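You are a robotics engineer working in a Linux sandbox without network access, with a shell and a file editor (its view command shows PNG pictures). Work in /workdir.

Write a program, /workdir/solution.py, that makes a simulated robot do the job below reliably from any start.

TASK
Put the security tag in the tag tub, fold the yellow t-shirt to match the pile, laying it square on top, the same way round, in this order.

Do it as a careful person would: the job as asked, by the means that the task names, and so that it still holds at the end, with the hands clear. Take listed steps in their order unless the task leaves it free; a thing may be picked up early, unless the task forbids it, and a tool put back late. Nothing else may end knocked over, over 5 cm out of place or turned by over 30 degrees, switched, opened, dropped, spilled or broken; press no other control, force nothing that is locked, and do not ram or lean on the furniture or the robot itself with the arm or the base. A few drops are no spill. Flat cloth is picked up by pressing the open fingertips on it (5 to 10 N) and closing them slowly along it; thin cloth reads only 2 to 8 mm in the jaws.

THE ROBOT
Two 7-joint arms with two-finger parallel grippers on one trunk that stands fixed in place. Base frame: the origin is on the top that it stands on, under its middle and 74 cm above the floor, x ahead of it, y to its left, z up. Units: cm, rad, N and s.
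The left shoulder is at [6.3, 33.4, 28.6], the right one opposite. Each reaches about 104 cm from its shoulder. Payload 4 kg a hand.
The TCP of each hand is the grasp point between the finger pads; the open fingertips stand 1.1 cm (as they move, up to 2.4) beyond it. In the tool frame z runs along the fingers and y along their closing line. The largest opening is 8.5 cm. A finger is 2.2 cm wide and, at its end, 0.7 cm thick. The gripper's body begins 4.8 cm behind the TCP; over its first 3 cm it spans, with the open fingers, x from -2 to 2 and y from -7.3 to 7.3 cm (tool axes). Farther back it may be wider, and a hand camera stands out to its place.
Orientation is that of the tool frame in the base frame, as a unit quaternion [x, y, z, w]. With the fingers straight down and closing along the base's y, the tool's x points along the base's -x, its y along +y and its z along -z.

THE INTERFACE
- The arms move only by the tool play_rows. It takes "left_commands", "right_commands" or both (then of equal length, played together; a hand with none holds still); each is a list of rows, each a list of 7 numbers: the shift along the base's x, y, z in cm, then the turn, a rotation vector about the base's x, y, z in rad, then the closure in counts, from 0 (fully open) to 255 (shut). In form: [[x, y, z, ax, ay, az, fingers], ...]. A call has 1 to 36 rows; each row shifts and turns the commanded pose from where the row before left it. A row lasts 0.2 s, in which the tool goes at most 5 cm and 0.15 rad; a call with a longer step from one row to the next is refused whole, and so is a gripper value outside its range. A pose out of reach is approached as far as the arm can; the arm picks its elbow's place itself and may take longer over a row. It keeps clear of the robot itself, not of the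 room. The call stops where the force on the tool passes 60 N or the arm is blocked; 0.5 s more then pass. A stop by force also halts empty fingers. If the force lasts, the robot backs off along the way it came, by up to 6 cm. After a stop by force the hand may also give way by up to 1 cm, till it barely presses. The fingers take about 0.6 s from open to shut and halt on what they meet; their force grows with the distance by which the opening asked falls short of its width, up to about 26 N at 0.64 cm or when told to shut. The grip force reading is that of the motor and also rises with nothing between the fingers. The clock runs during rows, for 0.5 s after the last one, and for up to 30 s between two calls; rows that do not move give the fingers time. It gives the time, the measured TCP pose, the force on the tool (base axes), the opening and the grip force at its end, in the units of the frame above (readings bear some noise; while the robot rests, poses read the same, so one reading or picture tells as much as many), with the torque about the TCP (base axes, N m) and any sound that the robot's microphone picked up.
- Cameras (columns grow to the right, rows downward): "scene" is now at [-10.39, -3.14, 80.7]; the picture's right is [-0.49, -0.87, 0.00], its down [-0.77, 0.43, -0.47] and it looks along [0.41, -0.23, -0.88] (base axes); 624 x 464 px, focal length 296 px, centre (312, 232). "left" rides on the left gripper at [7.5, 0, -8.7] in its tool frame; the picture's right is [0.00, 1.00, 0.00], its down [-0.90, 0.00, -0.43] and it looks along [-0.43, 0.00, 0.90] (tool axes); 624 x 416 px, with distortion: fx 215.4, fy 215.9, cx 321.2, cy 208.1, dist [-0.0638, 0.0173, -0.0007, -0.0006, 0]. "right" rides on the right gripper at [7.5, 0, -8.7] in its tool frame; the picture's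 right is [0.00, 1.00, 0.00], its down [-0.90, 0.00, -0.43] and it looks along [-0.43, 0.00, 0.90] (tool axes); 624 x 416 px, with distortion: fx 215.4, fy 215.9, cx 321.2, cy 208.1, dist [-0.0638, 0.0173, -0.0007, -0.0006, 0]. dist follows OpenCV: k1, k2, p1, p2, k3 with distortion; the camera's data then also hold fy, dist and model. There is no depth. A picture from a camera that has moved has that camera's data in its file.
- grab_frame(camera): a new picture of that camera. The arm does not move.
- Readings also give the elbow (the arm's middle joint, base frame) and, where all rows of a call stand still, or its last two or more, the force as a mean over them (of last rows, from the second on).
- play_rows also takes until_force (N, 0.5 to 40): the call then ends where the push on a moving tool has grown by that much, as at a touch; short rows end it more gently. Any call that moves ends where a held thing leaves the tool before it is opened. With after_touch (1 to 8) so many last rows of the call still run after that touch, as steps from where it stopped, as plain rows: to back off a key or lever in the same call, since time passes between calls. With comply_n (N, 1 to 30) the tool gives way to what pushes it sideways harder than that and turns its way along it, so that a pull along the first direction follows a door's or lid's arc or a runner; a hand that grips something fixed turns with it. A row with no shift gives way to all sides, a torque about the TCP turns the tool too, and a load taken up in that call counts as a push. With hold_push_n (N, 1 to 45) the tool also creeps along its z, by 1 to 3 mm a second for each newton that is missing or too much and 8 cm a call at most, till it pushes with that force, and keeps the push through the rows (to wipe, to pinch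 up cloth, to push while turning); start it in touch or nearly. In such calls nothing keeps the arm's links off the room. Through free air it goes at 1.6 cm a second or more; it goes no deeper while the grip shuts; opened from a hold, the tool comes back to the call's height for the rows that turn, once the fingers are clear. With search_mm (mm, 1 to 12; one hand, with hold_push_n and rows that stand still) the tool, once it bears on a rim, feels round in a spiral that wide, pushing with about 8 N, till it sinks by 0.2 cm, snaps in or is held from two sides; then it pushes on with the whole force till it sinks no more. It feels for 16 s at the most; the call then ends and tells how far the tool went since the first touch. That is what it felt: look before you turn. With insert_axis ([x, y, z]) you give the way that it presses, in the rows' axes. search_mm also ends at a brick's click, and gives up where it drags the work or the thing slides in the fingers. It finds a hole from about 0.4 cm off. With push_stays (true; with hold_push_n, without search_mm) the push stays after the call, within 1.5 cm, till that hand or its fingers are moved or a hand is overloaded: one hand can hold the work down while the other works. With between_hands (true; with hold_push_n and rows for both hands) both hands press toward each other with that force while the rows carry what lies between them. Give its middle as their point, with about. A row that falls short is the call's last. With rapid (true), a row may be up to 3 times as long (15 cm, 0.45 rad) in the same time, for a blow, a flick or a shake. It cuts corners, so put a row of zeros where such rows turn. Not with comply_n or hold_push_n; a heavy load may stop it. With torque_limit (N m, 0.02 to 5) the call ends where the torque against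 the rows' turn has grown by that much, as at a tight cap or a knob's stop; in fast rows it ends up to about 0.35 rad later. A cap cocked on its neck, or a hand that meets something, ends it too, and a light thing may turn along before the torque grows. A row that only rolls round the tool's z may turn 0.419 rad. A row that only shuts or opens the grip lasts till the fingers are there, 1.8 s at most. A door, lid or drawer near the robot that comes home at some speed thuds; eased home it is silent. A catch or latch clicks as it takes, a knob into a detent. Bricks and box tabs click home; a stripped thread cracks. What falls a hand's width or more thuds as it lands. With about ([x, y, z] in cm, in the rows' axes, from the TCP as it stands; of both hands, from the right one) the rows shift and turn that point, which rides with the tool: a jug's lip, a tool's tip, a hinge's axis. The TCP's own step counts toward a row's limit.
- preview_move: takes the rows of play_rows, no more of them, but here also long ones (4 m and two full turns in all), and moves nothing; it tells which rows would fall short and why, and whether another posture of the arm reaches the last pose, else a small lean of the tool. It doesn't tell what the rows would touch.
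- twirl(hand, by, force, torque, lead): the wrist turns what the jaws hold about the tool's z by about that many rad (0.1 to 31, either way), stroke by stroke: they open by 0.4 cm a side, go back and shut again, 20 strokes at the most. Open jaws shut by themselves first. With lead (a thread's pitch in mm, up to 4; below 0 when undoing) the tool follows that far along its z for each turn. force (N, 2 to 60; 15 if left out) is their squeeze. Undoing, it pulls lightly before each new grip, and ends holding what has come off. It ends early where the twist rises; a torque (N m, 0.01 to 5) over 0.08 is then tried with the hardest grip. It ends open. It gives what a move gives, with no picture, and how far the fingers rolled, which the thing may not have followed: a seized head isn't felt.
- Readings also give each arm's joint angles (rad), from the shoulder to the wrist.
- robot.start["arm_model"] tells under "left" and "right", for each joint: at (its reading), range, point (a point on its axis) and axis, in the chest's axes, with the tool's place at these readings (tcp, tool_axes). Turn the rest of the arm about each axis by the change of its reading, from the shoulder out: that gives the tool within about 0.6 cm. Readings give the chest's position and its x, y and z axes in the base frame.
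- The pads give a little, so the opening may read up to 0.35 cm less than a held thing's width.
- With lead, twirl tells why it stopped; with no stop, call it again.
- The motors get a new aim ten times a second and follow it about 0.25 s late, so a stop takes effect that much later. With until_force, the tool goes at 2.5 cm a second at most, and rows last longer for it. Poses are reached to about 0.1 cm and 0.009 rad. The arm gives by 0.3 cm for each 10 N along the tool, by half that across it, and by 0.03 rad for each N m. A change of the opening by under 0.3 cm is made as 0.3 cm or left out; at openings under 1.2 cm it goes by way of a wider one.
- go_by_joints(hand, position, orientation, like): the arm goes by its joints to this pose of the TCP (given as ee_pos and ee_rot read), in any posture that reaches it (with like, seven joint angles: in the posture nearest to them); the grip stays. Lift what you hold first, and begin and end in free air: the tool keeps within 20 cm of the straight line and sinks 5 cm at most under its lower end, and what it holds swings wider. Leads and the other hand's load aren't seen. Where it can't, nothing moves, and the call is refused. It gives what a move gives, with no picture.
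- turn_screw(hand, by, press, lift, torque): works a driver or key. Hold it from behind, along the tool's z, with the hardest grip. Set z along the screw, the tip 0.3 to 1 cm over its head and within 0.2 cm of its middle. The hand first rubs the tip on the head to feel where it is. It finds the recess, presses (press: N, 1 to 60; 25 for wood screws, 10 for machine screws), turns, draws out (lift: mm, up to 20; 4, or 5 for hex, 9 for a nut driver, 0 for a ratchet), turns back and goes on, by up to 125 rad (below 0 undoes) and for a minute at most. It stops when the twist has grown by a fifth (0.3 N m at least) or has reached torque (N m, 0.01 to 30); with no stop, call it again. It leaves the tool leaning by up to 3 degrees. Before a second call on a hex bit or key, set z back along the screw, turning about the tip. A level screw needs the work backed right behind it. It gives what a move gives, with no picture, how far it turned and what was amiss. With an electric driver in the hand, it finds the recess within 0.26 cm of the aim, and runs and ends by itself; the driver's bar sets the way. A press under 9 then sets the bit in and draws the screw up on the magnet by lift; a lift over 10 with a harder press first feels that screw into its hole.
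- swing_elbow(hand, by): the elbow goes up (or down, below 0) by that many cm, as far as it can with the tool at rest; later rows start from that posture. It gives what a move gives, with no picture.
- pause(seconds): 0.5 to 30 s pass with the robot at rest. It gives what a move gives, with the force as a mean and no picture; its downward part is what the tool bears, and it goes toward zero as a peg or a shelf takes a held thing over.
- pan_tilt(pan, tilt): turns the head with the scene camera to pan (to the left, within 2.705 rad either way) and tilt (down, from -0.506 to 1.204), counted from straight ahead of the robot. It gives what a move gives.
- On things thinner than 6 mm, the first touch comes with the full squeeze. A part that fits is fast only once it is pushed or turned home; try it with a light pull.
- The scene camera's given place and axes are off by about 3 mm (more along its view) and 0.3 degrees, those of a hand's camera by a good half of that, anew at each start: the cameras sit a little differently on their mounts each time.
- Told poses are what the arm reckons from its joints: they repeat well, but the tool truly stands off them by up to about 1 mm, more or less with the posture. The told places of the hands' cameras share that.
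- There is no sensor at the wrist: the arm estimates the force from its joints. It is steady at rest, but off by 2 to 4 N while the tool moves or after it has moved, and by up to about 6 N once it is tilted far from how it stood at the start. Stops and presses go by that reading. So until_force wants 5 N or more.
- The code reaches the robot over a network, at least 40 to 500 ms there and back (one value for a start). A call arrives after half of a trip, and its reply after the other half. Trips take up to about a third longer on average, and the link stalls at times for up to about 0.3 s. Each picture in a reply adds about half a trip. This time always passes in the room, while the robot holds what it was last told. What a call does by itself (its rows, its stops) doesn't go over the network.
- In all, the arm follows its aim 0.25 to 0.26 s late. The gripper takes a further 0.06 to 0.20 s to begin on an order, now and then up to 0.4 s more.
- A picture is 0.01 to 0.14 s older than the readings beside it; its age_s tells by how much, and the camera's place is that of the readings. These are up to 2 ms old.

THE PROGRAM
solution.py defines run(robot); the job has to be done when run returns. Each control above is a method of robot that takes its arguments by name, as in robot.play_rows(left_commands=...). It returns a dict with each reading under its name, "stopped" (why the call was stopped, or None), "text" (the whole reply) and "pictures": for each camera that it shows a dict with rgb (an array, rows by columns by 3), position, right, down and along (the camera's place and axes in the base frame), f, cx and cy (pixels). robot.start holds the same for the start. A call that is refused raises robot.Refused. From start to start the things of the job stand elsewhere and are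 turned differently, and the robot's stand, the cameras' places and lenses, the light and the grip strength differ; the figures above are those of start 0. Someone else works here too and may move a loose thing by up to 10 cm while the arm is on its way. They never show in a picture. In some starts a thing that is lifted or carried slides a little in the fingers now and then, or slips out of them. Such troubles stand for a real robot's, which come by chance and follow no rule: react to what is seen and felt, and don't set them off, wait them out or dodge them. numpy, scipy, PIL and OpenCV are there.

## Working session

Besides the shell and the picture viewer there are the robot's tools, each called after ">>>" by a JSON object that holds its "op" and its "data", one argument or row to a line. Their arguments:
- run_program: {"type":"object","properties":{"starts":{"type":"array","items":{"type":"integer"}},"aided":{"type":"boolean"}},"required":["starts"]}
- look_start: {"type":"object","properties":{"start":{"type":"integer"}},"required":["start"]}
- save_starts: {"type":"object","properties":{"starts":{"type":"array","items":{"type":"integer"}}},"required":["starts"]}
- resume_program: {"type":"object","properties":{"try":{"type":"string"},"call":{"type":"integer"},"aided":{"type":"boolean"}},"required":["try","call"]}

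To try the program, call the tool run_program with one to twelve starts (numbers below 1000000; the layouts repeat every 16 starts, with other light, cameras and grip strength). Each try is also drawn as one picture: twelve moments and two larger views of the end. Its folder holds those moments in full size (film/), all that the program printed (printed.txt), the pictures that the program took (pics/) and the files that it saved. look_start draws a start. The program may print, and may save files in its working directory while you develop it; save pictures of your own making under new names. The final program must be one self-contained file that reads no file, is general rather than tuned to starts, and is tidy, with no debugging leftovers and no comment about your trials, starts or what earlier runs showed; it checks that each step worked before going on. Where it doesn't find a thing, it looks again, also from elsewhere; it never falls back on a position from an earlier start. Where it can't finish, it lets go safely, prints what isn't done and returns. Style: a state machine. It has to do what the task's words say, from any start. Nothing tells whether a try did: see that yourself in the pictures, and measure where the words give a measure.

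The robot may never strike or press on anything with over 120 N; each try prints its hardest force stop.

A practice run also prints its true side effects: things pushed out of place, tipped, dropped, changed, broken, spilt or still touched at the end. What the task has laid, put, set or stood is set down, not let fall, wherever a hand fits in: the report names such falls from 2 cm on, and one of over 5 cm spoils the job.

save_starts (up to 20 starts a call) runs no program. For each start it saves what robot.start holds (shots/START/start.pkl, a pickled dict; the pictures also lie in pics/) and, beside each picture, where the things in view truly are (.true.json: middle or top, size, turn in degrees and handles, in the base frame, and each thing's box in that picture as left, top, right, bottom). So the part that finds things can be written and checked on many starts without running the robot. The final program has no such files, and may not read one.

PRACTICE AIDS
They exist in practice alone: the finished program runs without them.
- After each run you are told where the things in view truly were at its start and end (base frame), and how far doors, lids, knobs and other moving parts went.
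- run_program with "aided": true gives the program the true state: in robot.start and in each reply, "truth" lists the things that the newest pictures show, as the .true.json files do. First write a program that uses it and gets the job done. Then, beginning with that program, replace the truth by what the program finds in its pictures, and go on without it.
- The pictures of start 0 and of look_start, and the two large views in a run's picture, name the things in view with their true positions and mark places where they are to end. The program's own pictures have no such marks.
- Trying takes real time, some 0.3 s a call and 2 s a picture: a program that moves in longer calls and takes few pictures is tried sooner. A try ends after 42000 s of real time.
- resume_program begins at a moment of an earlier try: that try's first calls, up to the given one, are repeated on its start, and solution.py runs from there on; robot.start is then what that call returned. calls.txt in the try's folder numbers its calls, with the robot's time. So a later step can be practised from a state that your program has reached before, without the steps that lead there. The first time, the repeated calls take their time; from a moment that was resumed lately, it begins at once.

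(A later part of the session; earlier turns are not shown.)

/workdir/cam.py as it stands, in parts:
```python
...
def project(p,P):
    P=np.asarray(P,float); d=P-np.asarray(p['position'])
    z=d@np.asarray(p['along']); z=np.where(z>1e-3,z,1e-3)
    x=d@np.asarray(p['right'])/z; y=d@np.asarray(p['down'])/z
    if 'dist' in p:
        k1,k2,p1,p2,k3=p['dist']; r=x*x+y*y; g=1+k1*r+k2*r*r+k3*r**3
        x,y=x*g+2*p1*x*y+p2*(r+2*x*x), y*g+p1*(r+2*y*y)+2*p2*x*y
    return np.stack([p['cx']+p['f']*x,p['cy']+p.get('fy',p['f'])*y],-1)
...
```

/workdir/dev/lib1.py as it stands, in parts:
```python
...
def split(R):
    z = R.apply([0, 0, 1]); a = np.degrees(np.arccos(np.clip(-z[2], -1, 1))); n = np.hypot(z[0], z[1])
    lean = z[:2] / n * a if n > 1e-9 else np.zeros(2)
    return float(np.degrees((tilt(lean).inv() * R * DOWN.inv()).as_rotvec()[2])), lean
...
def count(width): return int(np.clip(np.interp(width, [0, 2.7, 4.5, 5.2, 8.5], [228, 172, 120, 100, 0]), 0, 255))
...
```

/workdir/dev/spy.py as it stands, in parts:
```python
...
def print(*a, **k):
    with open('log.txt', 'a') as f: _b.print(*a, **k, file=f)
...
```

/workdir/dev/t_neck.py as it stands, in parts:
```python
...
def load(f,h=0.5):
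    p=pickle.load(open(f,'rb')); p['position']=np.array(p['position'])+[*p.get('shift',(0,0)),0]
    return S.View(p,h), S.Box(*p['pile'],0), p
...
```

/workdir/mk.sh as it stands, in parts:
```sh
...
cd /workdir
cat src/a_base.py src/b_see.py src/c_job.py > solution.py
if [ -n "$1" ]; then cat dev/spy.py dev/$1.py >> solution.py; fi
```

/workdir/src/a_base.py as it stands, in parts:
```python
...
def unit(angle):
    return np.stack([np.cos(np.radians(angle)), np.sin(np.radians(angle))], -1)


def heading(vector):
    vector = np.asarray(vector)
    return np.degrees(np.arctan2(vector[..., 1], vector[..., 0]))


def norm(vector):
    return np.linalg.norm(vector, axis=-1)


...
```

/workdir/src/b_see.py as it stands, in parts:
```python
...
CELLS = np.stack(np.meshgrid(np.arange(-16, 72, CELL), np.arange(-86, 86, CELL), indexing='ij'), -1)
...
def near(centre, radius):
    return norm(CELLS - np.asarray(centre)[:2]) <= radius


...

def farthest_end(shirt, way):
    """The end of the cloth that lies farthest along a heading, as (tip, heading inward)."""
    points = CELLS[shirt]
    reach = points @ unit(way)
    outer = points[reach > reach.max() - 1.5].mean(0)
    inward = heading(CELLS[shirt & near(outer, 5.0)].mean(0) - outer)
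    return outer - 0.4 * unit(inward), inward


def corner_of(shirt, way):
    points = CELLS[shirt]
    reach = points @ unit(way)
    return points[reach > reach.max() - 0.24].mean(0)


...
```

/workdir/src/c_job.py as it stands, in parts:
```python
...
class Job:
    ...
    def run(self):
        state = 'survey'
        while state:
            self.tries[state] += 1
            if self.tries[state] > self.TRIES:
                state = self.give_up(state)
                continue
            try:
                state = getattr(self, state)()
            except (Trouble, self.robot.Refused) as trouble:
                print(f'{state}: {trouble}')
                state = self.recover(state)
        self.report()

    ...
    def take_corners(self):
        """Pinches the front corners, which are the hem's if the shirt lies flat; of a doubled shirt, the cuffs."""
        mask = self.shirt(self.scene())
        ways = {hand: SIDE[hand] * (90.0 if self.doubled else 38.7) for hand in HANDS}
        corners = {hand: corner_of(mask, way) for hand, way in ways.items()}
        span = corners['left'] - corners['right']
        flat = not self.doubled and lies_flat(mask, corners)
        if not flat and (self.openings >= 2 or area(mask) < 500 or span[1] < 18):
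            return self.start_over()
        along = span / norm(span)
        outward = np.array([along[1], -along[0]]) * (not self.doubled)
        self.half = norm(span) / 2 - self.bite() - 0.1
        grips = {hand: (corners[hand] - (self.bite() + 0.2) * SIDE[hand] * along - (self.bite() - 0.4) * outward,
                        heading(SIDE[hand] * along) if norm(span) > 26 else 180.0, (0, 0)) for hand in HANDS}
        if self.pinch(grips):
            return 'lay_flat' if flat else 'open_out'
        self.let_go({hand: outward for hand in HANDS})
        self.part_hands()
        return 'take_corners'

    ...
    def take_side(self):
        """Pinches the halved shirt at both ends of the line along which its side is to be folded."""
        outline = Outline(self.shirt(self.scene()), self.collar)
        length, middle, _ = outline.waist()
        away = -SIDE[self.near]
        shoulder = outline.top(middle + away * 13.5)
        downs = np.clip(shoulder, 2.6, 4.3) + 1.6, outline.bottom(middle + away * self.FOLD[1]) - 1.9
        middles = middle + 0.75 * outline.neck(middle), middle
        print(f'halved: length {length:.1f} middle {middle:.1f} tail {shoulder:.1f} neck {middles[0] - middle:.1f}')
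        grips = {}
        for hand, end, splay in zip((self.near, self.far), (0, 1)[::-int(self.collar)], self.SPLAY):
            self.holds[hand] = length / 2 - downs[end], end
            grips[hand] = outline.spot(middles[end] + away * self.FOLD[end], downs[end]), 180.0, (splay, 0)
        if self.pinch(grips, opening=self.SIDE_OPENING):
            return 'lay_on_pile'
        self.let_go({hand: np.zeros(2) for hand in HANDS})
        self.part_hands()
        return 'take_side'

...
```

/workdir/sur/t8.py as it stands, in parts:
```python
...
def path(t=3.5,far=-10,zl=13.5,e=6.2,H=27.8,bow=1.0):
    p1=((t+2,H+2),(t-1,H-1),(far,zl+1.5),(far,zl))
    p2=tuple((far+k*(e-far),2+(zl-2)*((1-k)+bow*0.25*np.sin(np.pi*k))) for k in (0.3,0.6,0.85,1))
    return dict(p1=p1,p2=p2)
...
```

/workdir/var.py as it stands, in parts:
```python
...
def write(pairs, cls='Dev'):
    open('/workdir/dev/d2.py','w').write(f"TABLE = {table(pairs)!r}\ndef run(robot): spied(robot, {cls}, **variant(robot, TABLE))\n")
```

```bash
cd /workdir; python - <<'E'
def sub(f,a,b,n=1):
    s=open(f).read(); assert s.count(a)==n,(a,s.count(a)); open(f,'w').write(s.replace(a,b))
A,B,C='src/a_base.py','src/b_see.py','src/c_job.py'
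sub(C,"""        print(f'halved: length {length:.1f} middle {middle:.1f} tail {shoulder:.1f} neck {middles[0] - middle:.1f}')
""","")
sub(B,'''def farthest_end(shirt, way):
    """The end of the cloth that lies farthest along a heading, as (tip, heading inward)."""
    points = CELLS[shirt]
    reach = points @ unit(way)
    outer = points[reach > reach.max() - 1.5].mean(0)
    inward = heading(CELLS[shirt & near(outer, 5.0)].mean(0) - outer)
    return outer - 0.4 * unit(inward), inward


def corner_of(shirt, way):
    points = CELLS[shirt]
    reach = points @ unit(way)
    return points[reach > reach.max() - 0.24].mean(0)
''','''def outermost(shirt, way, depth=0.24):
    """The middle of the cloth, to that depth, where it reaches farthest along a heading."""
    points = CELLS[shirt]
    reach = points @ unit(way)
    return points[(reach > reach.max() - depth) & (norm(points - points[reach.argmax()]) < 12)].mean(0)


def farthest_end(shirt, way):
    """The end of the cloth that lies farthest along a heading, as (tip, heading inward)."""
    outer = outermost(shirt, way, 1.5)
    inward = heading(CELLS[shirt & near(outer, 5.0)].mean(0) - outer)
    return outer - 0.4 * unit(inward), inward
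''')
sub(C,"corner_of(mask, way)","outermost(mask, way)")
sub(C,"""            except (Trouble, self.robot.Refused) as trouble:
                print(f'{state}: {trouble}')
""","""            except (Trouble, ValueError, self.robot.Refused) as trouble:    # ValueError: a senseless outline
                print(f'{state}: {trouble}')
""")
E
./mk.sh; awk 'length>120{print FILENAME": "FNR}' solution.py; python - <<'E'
import ast,re,collections
s=open('/workdir/solution.py').read()
names=collections.Counter(re.findall(r'[A-Za-z_]\w*',s))
t=ast.parse(s)
for n in ast.walk(t):
    if isinstance(n,(ast.FunctionDef,ast.ClassDef)) and names[n.name]<2: print('unused def',n.name)
    if isinstance(n,ast.Name) and isinstance(n.ctx,ast.Store) and names[n.id]<2: print('unused name',n.id)
loads={n.attr for n in ast.walk(t) if isinstance(n,ast.Attribute) and isinstance(n.ctx,ast.Load)}
print({n.attr for n in ast.walk(t) if isinstance(n,ast.Attribute) and isinstance(n.ctx,ast.Store)}-loads)
for f in ast.walk(t):
    if isinstance(f,ast.FunctionDef):
        st={n.id for n in ast.walk(f) if isinstance(n,ast.Name) and isinstance(n.ctx,ast.Store)}|{a.arg for a in f.args.args}
        ld={n.id for n in ast.walk(f) if isinstance(n,ast.Name) and isinstance(n.ctx,ast.Load)}
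        if st-ld-{'_','self'}: print(f.name,st-ld)
E
python plan.py >/dev/null; ./mk.sh d1; head -1 dev/d2.py >> solution.py; cd dev; python mock.py 336 338 | cut -c1-200 | head; cd ..; ./mk.sh; tail -3 solution.py
```

```text
set()
===== 336 t 186 survey take_tag place_tag check_tag plan_lane take_sleeve trail take_other_sleeve spread take_corners lay_flat take_waist lay_halved check_halved fetch_pile take_side lay_on_pile inspe
   NOTE survey YAW left -130 YAW left -140 YAW right -130 YAW right -140 YAW right -150 | #1 t=5.9 real=0   l [40.0,58.0,28.0] 195 [0,0] F0 w5 q[0.7,0.6,0.0,0.9,-0.0,1.7,0.4] n27 r [40.0,-58.0,28.0] 1
   NOTE take_side CLEARANCE 0.8 | #78 t=137.6 real=0   r [40.1,-12.2,15.0] 180 [-3,0] F0 w5 q[0.8,0.4,1.5,1.7,-0.4,1.4,-0.5] n12
   NOTE take_side CLEARANCE 0.8 | #80 t=140.7 real=0   l [23.9,-11.9,0.3] 180 [10,0] F0 w0.3 q[0.7,0.6,0.0,0.9,-0.0,1.7,-1.3] n13 r [40.0,-12.2,0.2] 180 [-3,0] F0 w0.3 q[0.8,0.4,1.5,1.
   NOTE lay_on_pile CLEARANCE 0.8 | #81 t=142.6 real=0   l [22.9,-4.6,20.0] 180 [8,1] F0 w0.3 q[0.7,0.6,0.0,0.9,-0.0,1.7,-1.3] n7 r [39.0,-4.8,20.0] 180 [0,19] F0 w0.3 q[0.8,0.4,1.5,1.7,
   NOTE lay_on_pile CLEARANCE 1.2 | #82 t=144.7 real=0   l [20.1,15.0,36.5] 178 [-7,9] F0 w0.3 q[0.7,0.6,0.0,0.9,-0.0,1.7,-0.9] n8 r [36.2,14.3,36.5] 178 [4,38] F0 w0.3 q[0.8,0.4,1.5,1.7
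   NOTE lay_on_pile CLEARANCE 1.0 | #83 t=146.6 real=0   l [18.6,25.4,38.8] 174 [-12,12] F0 w0.3 q[0.7,0.6,0.0,0.9,-0.0,1.7,-0.5] n7 r [34.8,23.7,38.8] 174 [4,42] F0 w0.3 q[0.8,0.4,1.5,1
   NOTE lay_on_pile CLEARANCE 0.9 | #84 t=148.5 real=0   l [19.5,33.9,28.9] 174 [-12,12] F0 w0.3 q[0.7,0.6,0.0,0.9,-0.0,1.7,-0.2] n7 r [35.8,32.9,28.9] 174 [4,42] F0 w0.3 q[0.8,0.4,1.5,1
   NOTE lay_on_pile CLEARANCE -0.7 | #85 t=150.4 real=0   l [20.7,44.7,21.3] 174 [-12,12] F0 w0.3 q[0.7,0.6,0.0,0.9,-0.0,1.7,0.3] n7 r [37.1,45.6,21.3] 174 [4,42] F0 w0.3 q[0.8,0.4,1.5,1.
   NOTE lay_on_pile CLEARANCE -0.4 | #87 t=151.7 real=0   l [20.1,39.3,18.1] 174 [-12,12] F0 w0.3 q[0.7,0.6,0.0,0.9,-0.0,1.7,0.1] n4 r [36.4,38.9,18.1] 174 [4,42] F0 w0.3 q[0.8,0.4,1.5,1.

def run(robot):
    Job(robot).run()
```

>>> {"op": "run_program", "data": {
  "starts": [368,369,370,371,372,373,374,375,376,377,378,379],
  "aided": false
}}

```text
start 368: the program ran to its end; ended at 220 s after 91 calls; force stops 0; side effects: none; picture: runs/026_start368/film.png
truly, at the start (base frame, cm): security tag middle [39.6, -46.8, 1.1], turned 13.0 degrees; tag tub top [27.6, -39.1, 0.4], turned 2.0 degrees; yellow t-shirt middle [16.6, -12.3, 2.8], its own corners (two of the hem, then the upper outer ends) [[12.3, -5.8, 0.2], [20.6, -10.8, 0.1], [9.4, -17.2, 0.1], [11.8, -13.2, 3.6]], the middle of its top edge [12.6, -14.2, 2.9], 22% lying open; tag tub middle [27.6, -39.1, 2.5], turned 2.0 degrees
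truly, at the end (base frame, cm): security tag middle [27.3, -39.0, 1.5], turned -3.0 degrees; tag tub top [27.6, -39.1, 0.4], turned 2.0 degrees; yellow t-shirt middle [27.7, 24.4, 7.6], its own corners (two of the hem, then the upper outer ends) [[16.4, 22.1, 6.4], [18.8, 23.3, 6.4], [25.8, 21.1, 6.3], [28.9, 26.4, 8.0]], the middle of its top edge [16.9, 27.0, 6.9], 27% lying open; tag tub middle [27.6, -39.1, 2.5], turned 2.0 degrees; folded yellow t-shirt middle [27.3, 25.4, 5.2], turned 86.0 degrees; folded yellow t-shirt middle [27.0, 26.4, 3.1], turned 87.0 degrees

start 369: the program ran to its end; ended at 294 s after 114 calls; force stops 0; side effects: none; picture: runs/026_start369/film.png
truly, at the start (base frame, cm): security tag middle [22.1, -16.5, 1.1], turned 68.0 degrees; tag tub top [22.4, -28.5, 0.4], turned 173.0 degrees; yellow t-shirt middle [19.4, 19.7, 2.8], its own corners (two of the hem, then the upper outer ends) [[16.0, 26.7, 0.2], [23.6, 20.7, 0.1], [11.6, 15.8, 0.1], [14.5, 19.4, 3.7]], the middle of its top edge [15.2, 18.3, 2.9], 22% lying open; tag tub middle [22.4, -28.5, 2.5], turned 173.0 degrees
truly, at the end (base frame, cm): security tag middle [22.3, -28.6, 1.5], turned 83.0 degrees; tag tub top [22.4, -28.5, 0.4], turned 173.0 degrees; yellow t-shirt middle [10.5, 51.1, 7.7], its own corners (two of the hem, then the upper outer ends) [[1.0, 51.8, 6.4], [1.8, 53.7, 6.4], [8.3, 46.7, 6.7], [9.4, 55.7, 8.2]], the middle of its top edge [0.6, 55.5, 6.6], 26% lying open; folded yellow t-shirt middle [10.5, 51.4, 5.2], turned 73.0 degrees; folded yellow t-shirt middle [10.4, 52.4, 3.1], turned 74.0 degrees; folded yellow t-shirt middle [10.1, 52.2, 1.0], turned 74.0 degrees; tag tub middle [22.4, -28.5, 2.5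], turned 173.0 degrees

start 370: the program ran to its end; ended at 227 s after 93 calls; force stops 0; side effects: none; picture: runs/026_start370/film.png
truly, at the start (base frame, cm): security tag middle [2.0, 23.0, 1.1], turned -79.0 degrees; tag tub top [19.3, 26.7, 0.4], turned 119.0 degrees; yellow t-shirt middle [26.5, -10.7, 2.8], its own corners (two of the hem, then the upper outer ends) [[30.4, -17.5, 0.2], [22.5, -12.1, 0.1], [34.0, -6.3, 0.1], [31.5, -10.1, 3.6]], the middle of its top edge [30.6, -9.1, 2.9], 22% lying open; tag tub middle [19.3, 26.7, 2.5], turned 119.0 degrees
truly, at the end (base frame, cm): security tag middle [18.1, 24.9, 1.5], turned -44.0 degrees; tag tub top [19.2, 27.0, 0.4], turned 119.0 degrees; yellow t-shirt middle [25.1, -51.5, 7.6], its own corners (two of the hem, then the upper outer ends) [[32.4, -51.2, 7.8], [31.8, -55.6, 6.9], [30.4, -48.2, 6.3], [25.9, -55.6, 7.3]], the middle of its top edge [35.5, -55.6, 5.8], 28% lying open; folded yellow t-shirt middle [24.6, -51.4, 5.2], turned -110.0 degrees; folded yellow t-shirt middle [24.7, -52.1, 3.1], turned -108.0 degrees; folded yellow t-shirt middle [25.1, -52.1, 1.0], turned -108.0 degrees

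start 371: the program ran to its end; ended at 279 s after 109 calls; force stops 0; side effects: none; picture: runs/026_start371/film.png
truly, at the start (base frame, cm): security tag middle [4.7, 13.1, 1.1], turned -14.0 degrees; tag tub top [17.8, 21.0, 0.4], turned 15.0 degrees; yellow t-shirt middle [17.9, -10.0, 2.8], its own corners (two of the hem, then the upper outer ends) [[22.6, -16.3, 0.2], [14.0, -11.8, 0.1], [24.8, -4.7, 0.1], [22.7, -8.8, 3.7]], the middle of its top edge [21.8, -7.9, 2.9], 22% lying open; tag tub middle [17.8, 21.0, 2.5], turned 15.0 degrees
truly, at the end (base frame, cm): security tag middle [17.8, 20.7, 1.5], turned -121.0 degrees; tag tub top [17.9, 21.2, 0.4], turned 15.0 degrees; yellow t-shirt middle [21.5, -52.9, 7.5], its own corners (two of the hem, then the upper outer ends) [[31.3, -52.3, 6.6], [29.6, -54.7, 6.4], [23.7, -49.1, 7.0], [23.4, -57.6, 7.2]], the middle of its top edge [32.2, -54.8, 6.4], 27% lying open; folded yellow t-shirt middle [21.9, -52.9, 5.2], turned -98.0 degrees; folded yellow t-shirt middle [22.2, -53.9, 3.1], turned -96.0 degrees; folded yellow t-shirt middle [21.9, -53.5, 1.0], turned -96.0 degrees

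start 372: the program ran to its end; ended at 314 s after 112 calls; force stops 0; side effects: none; picture: runs/026_start372/film.png
truly, at the start (base frame, cm): security tag middle [1.0, 10.7, 1.1], turned 146.0 degrees; tag tub top [19.9, 19.1, 0.4], turned -90.0 degrees; yellow t-shirt middle [18.9, -13.2, 2.8], its own corners (two of the hem, then the upper outer ends) [[24.8, -18.2, 0.2], [15.5, -15.8, 0.1], [24.4, -6.4, 0.1], [23.3, -10.9, 3.6]], the middle of its top edge [22.2, -10.2, 2.9], 22% lying open; tag tub middle [19.9, 19.1, 2.5], turned -90.0 degrees
truly, at the end (base frame, cm): security tag middle [19.6, 19.1, 1.5], turned -45.0 degrees; tag tub top [19.8, 19.2, 0.4], turned -90.0 degrees; yellow t-shirt middle [12.5, -58.6, 7.6], its own corners (two of the hem, then the upper outer ends) [[22.6, -56.3, 6.7], [19.8, -59.2, 6.4], [13.8, -56.1, 6.3], [14.0, -63.0, 7.6]], the middle of its top edge [23.6, -59.3, 7.0], 27% lying open; folded yellow t-shirt middle [12.1, -58.6, 5.2], turned -91.0 degrees; folded yellow t-shirt middle [12.8, -59.0, 3.1], turned -89.0 degrees; folded yellow t-shirt middle [12.7, -58.6, 1.0], turned -87.0 degrees

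start 373: the program ran to its end; ended at 272 s after 110 calls; force stops 0; side effects: none; picture: runs/026_start373/film.png
truly, at the start (base frame, cm): security tag middle [26.2, -15.5, 1.1], turned 156.0 degrees; tag tub top [10.1, -19.1, 0.4], turned 90.0 degrees; yellow t-shirt middle [17.9, 14.1, 2.8], its own corners (two of the hem, then the upper outer ends) [[11.0, 17.6, 0.2], [20.6, 17.5, 0.1], [14.2, 6.3, 0.1], [14.2, 10.9, 3.7]], the middle of its top edge [15.4, 10.4, 2.9], 22% lying open
truly, at the end (base frame, cm): security tag middle [9.4, -19.4, 1.5], turned 45.0 degrees; tag tub top [10.1, -19.1, 0.4], turned 90.0 degrees; yellow t-shirt middle [13.6, 50.9, 7.5], its own corners (two of the hem, then the upper outer ends) [[4.0, 49.6, 6.4], [5.0, 53.7, 6.4], [12.3, 46.6, 6.7], [11.4, 55.2, 7.2]], the middle of its top edge [2.6, 53.9, 6.7], 28% lying open; folded yellow t-shirt middle [13.3, 51.1, 5.2], turned 80.0 degrees; folded yellow t-shirt middle [13.1, 52.4, 3.1], turned 81.0 degrees; folded yellow t-shirt middle [12.7, 52.3, 1.0], turned 80.0 degrees

start 374: the program ran to its end; ended at 278 s after 109 calls; force stops 0; side effects: none; picture: runs/026_start374/film.png
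truly, at the start (base frame, cm): security tag middle [26.7, -7.2, 1.1], turned -71.0 degrees; tag tub top [10.1, -19.1, 0.4], turned 90.0 degrees; yellow t-shirt middle [12.0, 15.5, 2.8], its own corners (two of the hem, then the upper outer ends) [[8.3, 22.3, 0.2], [16.0, 16.7, 0.1], [4.4, 11.2, 0.1], [7.0, 15.0, 3.7]], the middle of its top edge [7.8, 13.9, 2.9], 22% lying open
truly, at the end (base frame, cm): security tag middle [9.7, -19.4, 1.5], turned -135.0 degrees; tag tub top [10.1, -19.1, 0.4], turned 90.0 degrees; yellow t-shirt middle [18.8, 51.3, 7.6], its own corners (two of the hem, then the upper outer ends) [[7.4, 46.5, 6.4], [10.7, 50.7, 6.4], [18.8, 47.7, 6.6], [15.1, 54.4, 7.2]], the middle of its top edge [7.6, 53.1, 6.7], 27% lying open; folded yellow t-shirt middle [18.2, 51.7, 5.2], turned 87.0 degrees; folded yellow t-shirt middle [17.8, 52.4, 3.1], turned 88.0 degrees; folded yellow t-shirt middle [17.3, 52.3, 1.0], turned 86.0 degrees

start 375: the program ran to its end; ended at 262 s after 99 calls; force stops 0; side effects: none; picture: runs/026_start375/film.png
truly, at the start (base frame, cm): security tag middle [30.9, -24.5, 1.1], turned 162.0 degrees; tag tub top [15.1, -19.1, 0.4], turned 90.0 degrees; yellow t-shirt middle [21.7, 7.5, 2.8], its own corners (two of the hem, then the upper outer ends) [[15.4, 12.0, 0.2], [24.9, 10.4, 0.1], [16.8, 0.3, 0.1], [17.5, 4.9, 3.7]], the middle of its top edge [18.7, 4.3, 2.9], 22% lying open; tag tub middle [15.1, -19.1, 2.5], turned 90.0 degrees
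truly, at the end (base frame, cm): security tag middle [15.1, -19.1, 1.5], turned 89.0 degrees; tag tub top [15.1, -19.1, 0.4], turned 90.0 degrees; yellow t-shirt middle [23.8, 62.9, 7.6], its own corners (two of the hem, then the upper outer ends) [[15.0, 55.2, 6.4], [15.5, 61.6, 6.5], [21.3, 59.1, 6.3], [21.7, 65.0, 7.8]], the middle of its top edge [12.5, 62.6, 6.4], 27% lying open; folded yellow t-shirt middle [22.9, 63.3, 5.2], turned 98.0 degrees; folded yellow t-shirt middle [22.3, 63.1, 3.1], turned 99.0 degrees; folded yellow t-shirt middle [22.1, 63.0, 1.0], turned 102.0 degrees

start 376: the program ran to its end; ended at 252 s after 110 calls; force stops 0; side effects: none; picture: runs/026_start376/film.png
truly, at the start (base frame, cm): security tag middle [34.2, -12.5, 1.1], turned 76.0 degrees; tag tub top [10.1, -19.1, 0.4], turned 90.0 degrees; yellow t-shirt middle [16.7, 14.2, 2.8], its own corners (two of the hem, then the upper outer ends) [[10.8, 19.2, 0.2], [20.1, 16.7, 0.1], [11.1, 7.5, 0.1], [12.3, 11.9, 3.6]], the middle of its top edge [13.4, 11.2, 2.9], 22% lying open
truly, at the end (base frame, cm): security tag middle [9.7, -19.3, 1.5], turned 45.0 degrees; tag tub top [10.1, -19.1, 0.4], turned 90.0 degrees; yellow t-shirt middle [17.9, 57.0, 7.4], its own corners (two of the hem, then the upper outer ends) [[5.9, 55.5, 6.4], [8.9, 60.0, 6.4], [16.8, 53.7, 6.3], [15.8, 61.7, 7.2]], the middle of its top edge [7.3, 59.0, 7.0], 27% lying open; folded yellow t-shirt middle [17.8, 57.3, 5.2], turned 78.0 degrees; folded yellow t-shirt middle [17.6, 58.5, 3.1], turned 79.0 degrees; folded yellow t-shirt middle [17.4, 58.5, 1.0], turned 80.0 degrees

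start 377: the program ran to its end; ended at 270 s after 110 calls; force stops 0; side effects: none; picture: runs/026_start377/film.png
truly, at the start (base frame, cm): security tag middle [4.2, 21.3, 1.1], turned -131.0 degrees; tag tub top [19.9, 19.1, 0.4], turned -90.0 degrees; yellow t-shirt middle [13.7, -13.4, 2.8], its own corners (two of the hem, then the upper outer ends) [[18.9, -19.2, 0.2], [10.0, -15.5, 0.1], [20.1, -7.4, 0.1], [18.4, -11.7, 3.6]], the middle of its top edge [17.4, -10.9, 2.9], 22% lying open; tag tub middle [19.9, 19.1, 2.5], turned -90.0 degrees
truly, at the end (base frame, cm): security tag middle [19.5, 19.1, 1.5], turned -54.0 degrees; tag tub top [19.9, 19.1, 0.4], turned -90.0 degrees; yellow t-shirt middle [24.3, -62.3, 7.6], its own corners (two of the hem, then the upper outer ends) [[32.4, -58.6, 6.8], [30.6, -60.3, 7.3], [26.9, -57.7, 6.3], [26.0, -66.0, 7.6]], the middle of its top edge [35.3, -60.3, 6.4], 27% lying open; folded yellow t-shirt middle [24.6, -62.3, 5.2], turned -78.0 degrees; folded yellow t-shirt middle [25.2, -62.0, 3.1], turned -78.0 degrees; folded yellow t-shirt middle [25.0, -61.3, 1.0], turned -78.0 degrees

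start 378: the program ran to its end; ended at 239 s after 95 calls; force stops 0; side effects: none; picture: runs/026_start378/film.png
truly, at the start (base frame, cm): security tag middle [36.3, -48.3, 1.1], turned -69.0 degrees; tag tub top [24.7, -52.8, 0.4], turned -5.0 degrees; yellow t-shirt middle [24.9, -24.7, 2.8], its own corners (two of the hem, then the upper outer ends) [[21.9, -17.5, 0.2], [29.1, -23.9, 0.1], [16.9, -28.2, 0.1], [19.9, -24.7, 3.7]], the middle of its top edge [20.6, -25.9, 2.9], 22% lying open; tag tub middle [24.7, -52.8, 2.5], turned -5.0 degrees; folded yellow t-shirt middle [25.7, 10.6, 5.2], turned 87.0 degrees; folded yellow t-shirt middle [25.3, 11.4, 3.1], turned 89.0 degrees; folded yellow t-shirt middle [24.8, 11.0, 1.0], turned 86.0 degrees
truly, at the end (base frame, cm): security tag middle [24.8, -53.0, 1.5], turned -51.0 degrees; tag tub top [24.7, -52.8, 0.4], turned -5.0 degrees; yellow t-shirt middle [26.2, 9.4, 7.7], its own corners (two of the hem, then the upper outer ends) [[15.1, 5.9, 6.4], [17.4, 9.1, 6.4], [25.1, 7.3, 6.9], [23.8, 12.7, 8.5]], the middle of its top edge [15.8, 11.2, 6.8], 26% lying open; tag tub middle [24.7, -52.8, 2.5], turned -5.0 degrees; scrap tray middle [17.1, 74.9, 2.0], turned 90.0 degrees

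start 379: the program ran to its end; ended at 325 s after 128 calls; force stops 0; side effects: none; picture: runs/026_start379/film.png
truly, at the start (base frame, cm): security tag middle [3.1, 19.9, 1.1], turned -150.0 degrees; tag tub top [19.9, 19.1, 0.4], turned -90.0 degrees; yellow t-shirt middle [21.3, -10.3, 2.8], its own corners (two of the hem, then the upper outer ends) [[27.8, -14.5, 0.2], [18.3, -13.3, 0.1], [26.0, -2.9, 0.1], [25.4, -7.5, 3.7]], the middle of its top edge [24.2, -6.9, 2.9], 22% lying open; tag tub middle [19.9, 19.1, 2.5], turned -90.0 degrees
truly, at the end (base frame, cm): security tag middle [20.1, 19.7, 1.5], turned -85.0 degrees; tag tub top [19.9, 19.1, 0.4], turned -90.0 degrees; yellow t-shirt middle [10.3, -50.3, 7.7], its own corners (two of the hem, then the upper outer ends) [[18.2, -49.0, 7.5], [17.9, -49.6, 6.4], [10.1, -45.5, 6.8], [13.6, -54.2, 7.8]], the middle of its top edge [20.8, -53.7, 6.6], 25% lying open; folded yellow t-shirt middle [9.6, -51.1, 5.2], turned -93.0 degrees; folded yellow t-shirt middle [10.0, -51.8, 3.1], turned -92.0 degrees; folded yellow t-shirt middle [9.7, -51.3, 1.0], turned -93.0 degrees
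```

```bash
cd /workdir; cp solution.py sol_026.py; rm -rf src_026; cp -r src src_026; for d in runs/026_*; do echo "${d#*start}: $(cat $d/printed.txt | tr '\n' ';' | cut -c1-300)"; done; ls runs/026_start368 runs/026_start368/pics runs/026_start368/film | tr '\n' ' '; cat cam.py; tail -12 runs/026_start368/calls.txt | cut -c1-150
```

```text
368: 
369: 
370: 
371: 
372: 
373: 
374: 
375: 
376: 
377: 
378: 
379: 
runs/026_start368: calls.txt film film.png pics printed.txt solution.py  runs/026_start368/film: 00_0s.png 01_14s.png 02_29s.png 03_49s.png 04_69s.png 05_83s.png 06_101s.png 07_119s.png 08_140s.png 09_161s.png 10_190s.png 11_220s.png  runs/026_start368/pics: 000_left.json 000_left.png 000_right.json 000_right.png 000_scene.json 000_scene.png 004_scene.json 004_scene.png 006_right.json 006_right.png 011_right.json 011_right.png 017_right.json 017_right.png 019_scene.json 019_scene.png 021_left.json 021_left.png 030_left.json 030_left.png 033_scene.json 033_scene.png 043_scene.json 043_scene.png 055_scene.json 055_scene.png 062_scene.json 062_scene.png 067_scene.json 067_scene.png 077_scene.json 077_scene.png 078_scene.json 078_scene.png 080_left.json 080_left.png 082_scene.json 082_scene.png 105_left.json 105_left.png 106_left.json 106_left.png 114_left.json 114_left.png import numpy as np, cv2
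def project(p,P):
    P=np.asarray(P,float); d=P-np.asarray(p['position'])
    z=d@np.asarray(p['along']); z=np.where(z>1e-3,z,1e-3)
    x=d@np.asarray(p['right'])/z; y=d@np.asarray(p['down'])/z
    if 'dist' in p:
        k1,k2,p1,p2,k3=p['dist']; r=x*x+y*y; g=1+k1*r+k2*r*r+k3*r**3
        x,y=x*g+2*p1*x*y+p2*(r+2*x*x), y*g+p1*(r+2*y*y)+2*p2*x*y
    return np.stack([p['cx']+p['f']*x,p['cy']+p.get('fy',p['f'])*y],-1)
def ortho(p,x0,x1,y0,y1,s,z=0):
    xs=x1-(np.arange(round((x1-x0)*s))+.5)/s; ys=y1-(np.arange(round((y1-y0)*s))+.5)/s
    X,Y=np.meshgrid(xs,ys,indexing='ij')
    uv=project(p,np.stack([X,Y,np.full_like(X,z)],-1)).astype(np.float32)-0.5
    return cv2.remap(p['rgb'],uv[...,0],uv[...,1],cv2.INTER_CUBIC)
def grid(im,x0,x1,y0,y1,s,step=10):
    im=np.ascontiguousarray(im)
    for x in range(int(np.ceil(x0/step))*step,int(x1)+1,step):
        for y in range(int(np.ceil(y0/step))*step,int(y1)+1,step):
            cv2.drawMarker(im,(int((y1-y)*s),int((x1-x)*s)),(255,0,0) if (x==0 or y==0) else (255,255,255),cv2.MARKER_CROSS,5,1)
    return im
80 200.3 s go_by_joints
81 202.7 s play_rows
82 202.7 s grab_frame
83 203.0 s grab_frame
84 206.3 s play_rows
85 207.9 s play_rows
86 209.9 s play_rows
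87 210.7 s play_rows
88 212.1 s play_rows
89 216.5 s play_rows
90 216.6 s grab_frame
91 220.2 s play_rows
```

View /workdir/runs/026_start368/film.png

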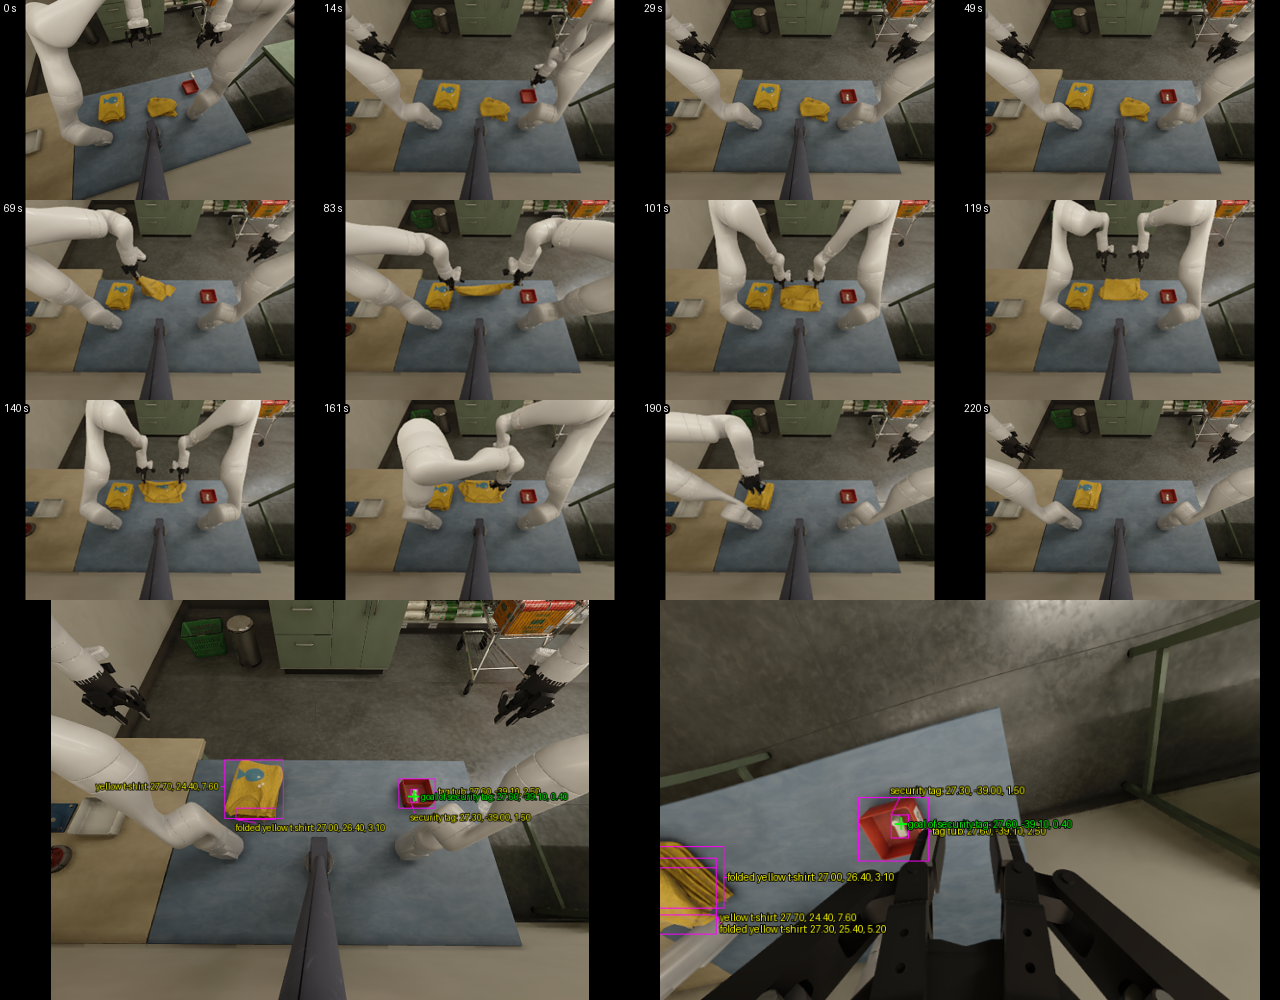

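```bash
cd /workdir; cat > fin.py <<'E'
# usage: fin.py run : last hand picture of each try, cast onto the shirt's height, in the frame of the true top box
import sys,glob,json,numpy as np,cv2
from PIL import Image
from cam import project
sys.path.insert(0,'.')
def unit(a): return np.array([np.cos(np.radians(a)),np.sin(np.radians(a))])
run=sys.argv[1]; ims=[]; S=400; H=17
for l in open(f'ends_{run}.txt'):
    st,*v=l.split(); bx,by,turn,sx,sy,nx,ny=map(float,v)
    d=f'runs/{run}_start{st}'; f=sorted(glob.glob(d+'/pics/*_left.png')+glob.glob(d+'/pics/*_right.png'))[-1]
    p=json.load(open(f[:-3]+'json')); p['rgb']=np.array(Image.open(f).convert('RGB'))
    u=unit(turn+90); w=np.array([-u[1],u[0]]); c=np.array([bx,by])
    g=H-(np.arange(S)+.5)*2*H/S; A,B=np.meshgrid(g,g,indexing='ij'); P=c+A[...,None]*u+B[...,None]*w
    uv=project(p,np.dstack([P,np.full_like(A,7.6)])).astype(np.float32)-.5
    im=cv2.remap(p['rgb'],uv[...,0],uv[...,1],cv2.INTER_CUBIC)[:,:,::-1].copy()
    px=lambda a,b:(int((H-b)*S/2/H),int((H-a)*S/2/H))
    cv2.rectangle(im,px(11.45,9.45),px(-11.45,-9.45),(255,255,255),1); cv2.rectangle(im,px(12.95,10.95),px(-12.95,-10.95),(0,0,255),1)
    n=(np.array([nx,ny])-c)@np.array([u,w]).T; m=(np.array([sx,sy])-c)@np.array([u,w]).T
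    cv2.circle(im,px(*n),3,(255,0,0),-1); cv2.putText(im,st,(4,16),0,.55,(0,0,255),2)
    print(st,'middle',m.round(1),'neck',n.round(1)); ims.append(im)
while len(ims)%4: ims.append(ims[0]*0)
cv2.imwrite('v/m.png',np.vstack([np.hstack(ims[i:i+4]) for i in range(0,len(ims),4)]))
E
cat > ends_026.txt <<'E'
368 27.3 25.4 86 27.7 24.4 16.9 27.0
369 10.5 51.4 73 10.5 51.1 0.6 55.5
370 24.6 -51.4 -110 25.1 -51.5 35.5 -55.6
371 21.9 -52.9 -98 21.5 -52.9 32.2 -54.8
372 12.1 -58.6 -91 12.5 -58.6 23.6 -59.3
373 13.3 51.1 80 13.6 50.9 2.6 53.9
374 18.2 51.7 87 18.8 51.3 7.6 53.1
375 22.9 63.3 98 23.8 62.9 12.5 62.6
376 17.8 57.3 78 17.9 57.0 7.3 59.0
377 24.6 -62.3 -78 24.3 -62.3 35.3 -60.3
378 25.7 10.6 87 26.2 9.4 15.8 11.2
379 9.6 -51.1 -93 10.3 -50.3 20.8 -53.7
E
cat runs/026_start368/pics/114_left.json | cut -c1-400; python fin.py 026
```

```text
{"position": [45.91, 18.87, 48.23], "right": [-0.331, -0.9436, 0.0009], "down": [-0.7692, 0.2703, 0.579], "along": [-0.5465, 0.1909, -0.8154], "f": 215.4, "cx": 321.2, "cy": 208.1, "fy": 215.9, "dist": [-0.0638, 0.0173, -0.0007, -0.0006, 0], "model": "radial", "age_s": 0.047}
368 middle [-0.5  1. ] neck [10.5 -0.9]
369 middle [-0.1  0.3] neck [10.7 -1. ]
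370 middle [0.5 0.1] neck [11.7 -0.2]
371 middle [-0.4 -0.1] neck [10.5 -0.4]
372 middle [0.4 0. ] neck [11.5 -0.5]
373 middle [-0.3  0.1] neck [11.  -0.9]
374 middle [-0.6  0.4] neck [10.7 -0.8]
375 middle [-0.8  0.5] neck [10.4 -0.8]
376 middle [-0.2  0.3] neck [10.6  0.5]
377 middle [-0.3  0.1] neck [10.9 -0.3]
378 middle [-0.6  1.2] neck [ 9.9 -0.1]
379 middle [0.7 0.8] neck [11.3 -2. ]
```

View /workdir/v/m.png

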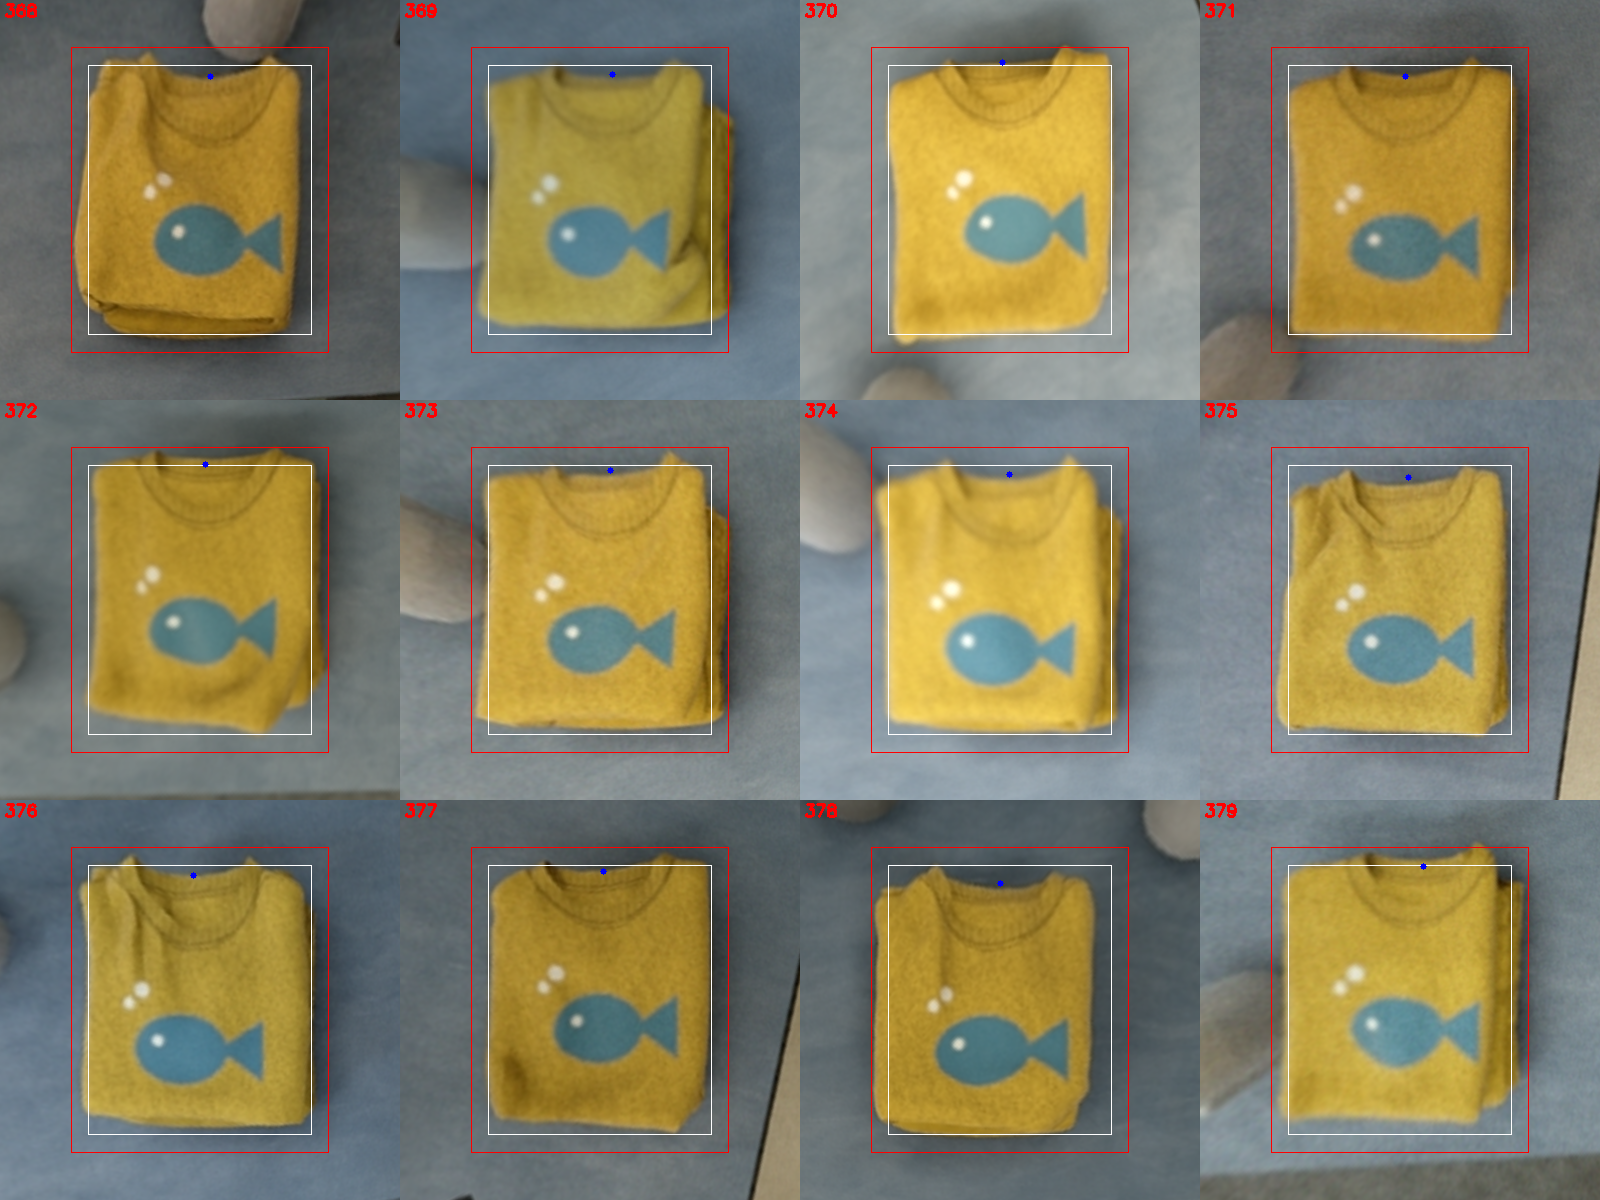

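```bash
cd /workdir; for d in runs/026_*; do echo "${d#*start}: $(ls $d/pics | grep png | grep -v ^000 | sed 's/.png//; s/^[0-9]*_//' | cut -c1 | tr -d '\n') joints:$(grep -c go_by $d/calls.txt) pause:$(grep -c pause $d/calls.txt)"; done; python - <<'E'
import cv2,numpy as np,glob
ims=[cv2.resize(cv2.imread(f'/workdir/runs/026_start{s}/film.png')[600:,:640],(480,300)) for s in range(368,380)]
cv2.imwrite('/workdir/v/m.png',np.vstack([np.hstack(ims[i:i+4]) for i in range(0,12,4)]))
E
```

```text
368: srrrsllssssssslslll joints:1 pause:0
369: slllslssssssslllsllll joints:2 pause:0
370: srrrsrsssssssrrsrrr joints:1 pause:0
371: srrrsrsssssssrrrsrrrr joints:1 pause:0
372: slllsrsssssssrrrsrrrr joints:1 pause:0
373: slllslssssssslllsllll joints:2 pause:0
374: slllslssssssslllsllll joints:1 pause:0
375: slllslsssssssllslll joints:2 pause:0
376: slllslssssssslllsllll joints:2 pause:0
377: slllsrsssssssrrrsrrrr joints:2 pause:0
378: srrrsllssssssslslll joints:1 pause:0
379: srrrsrlrlrlrsssssssrrrsrrrr joints:1 pause:0
```

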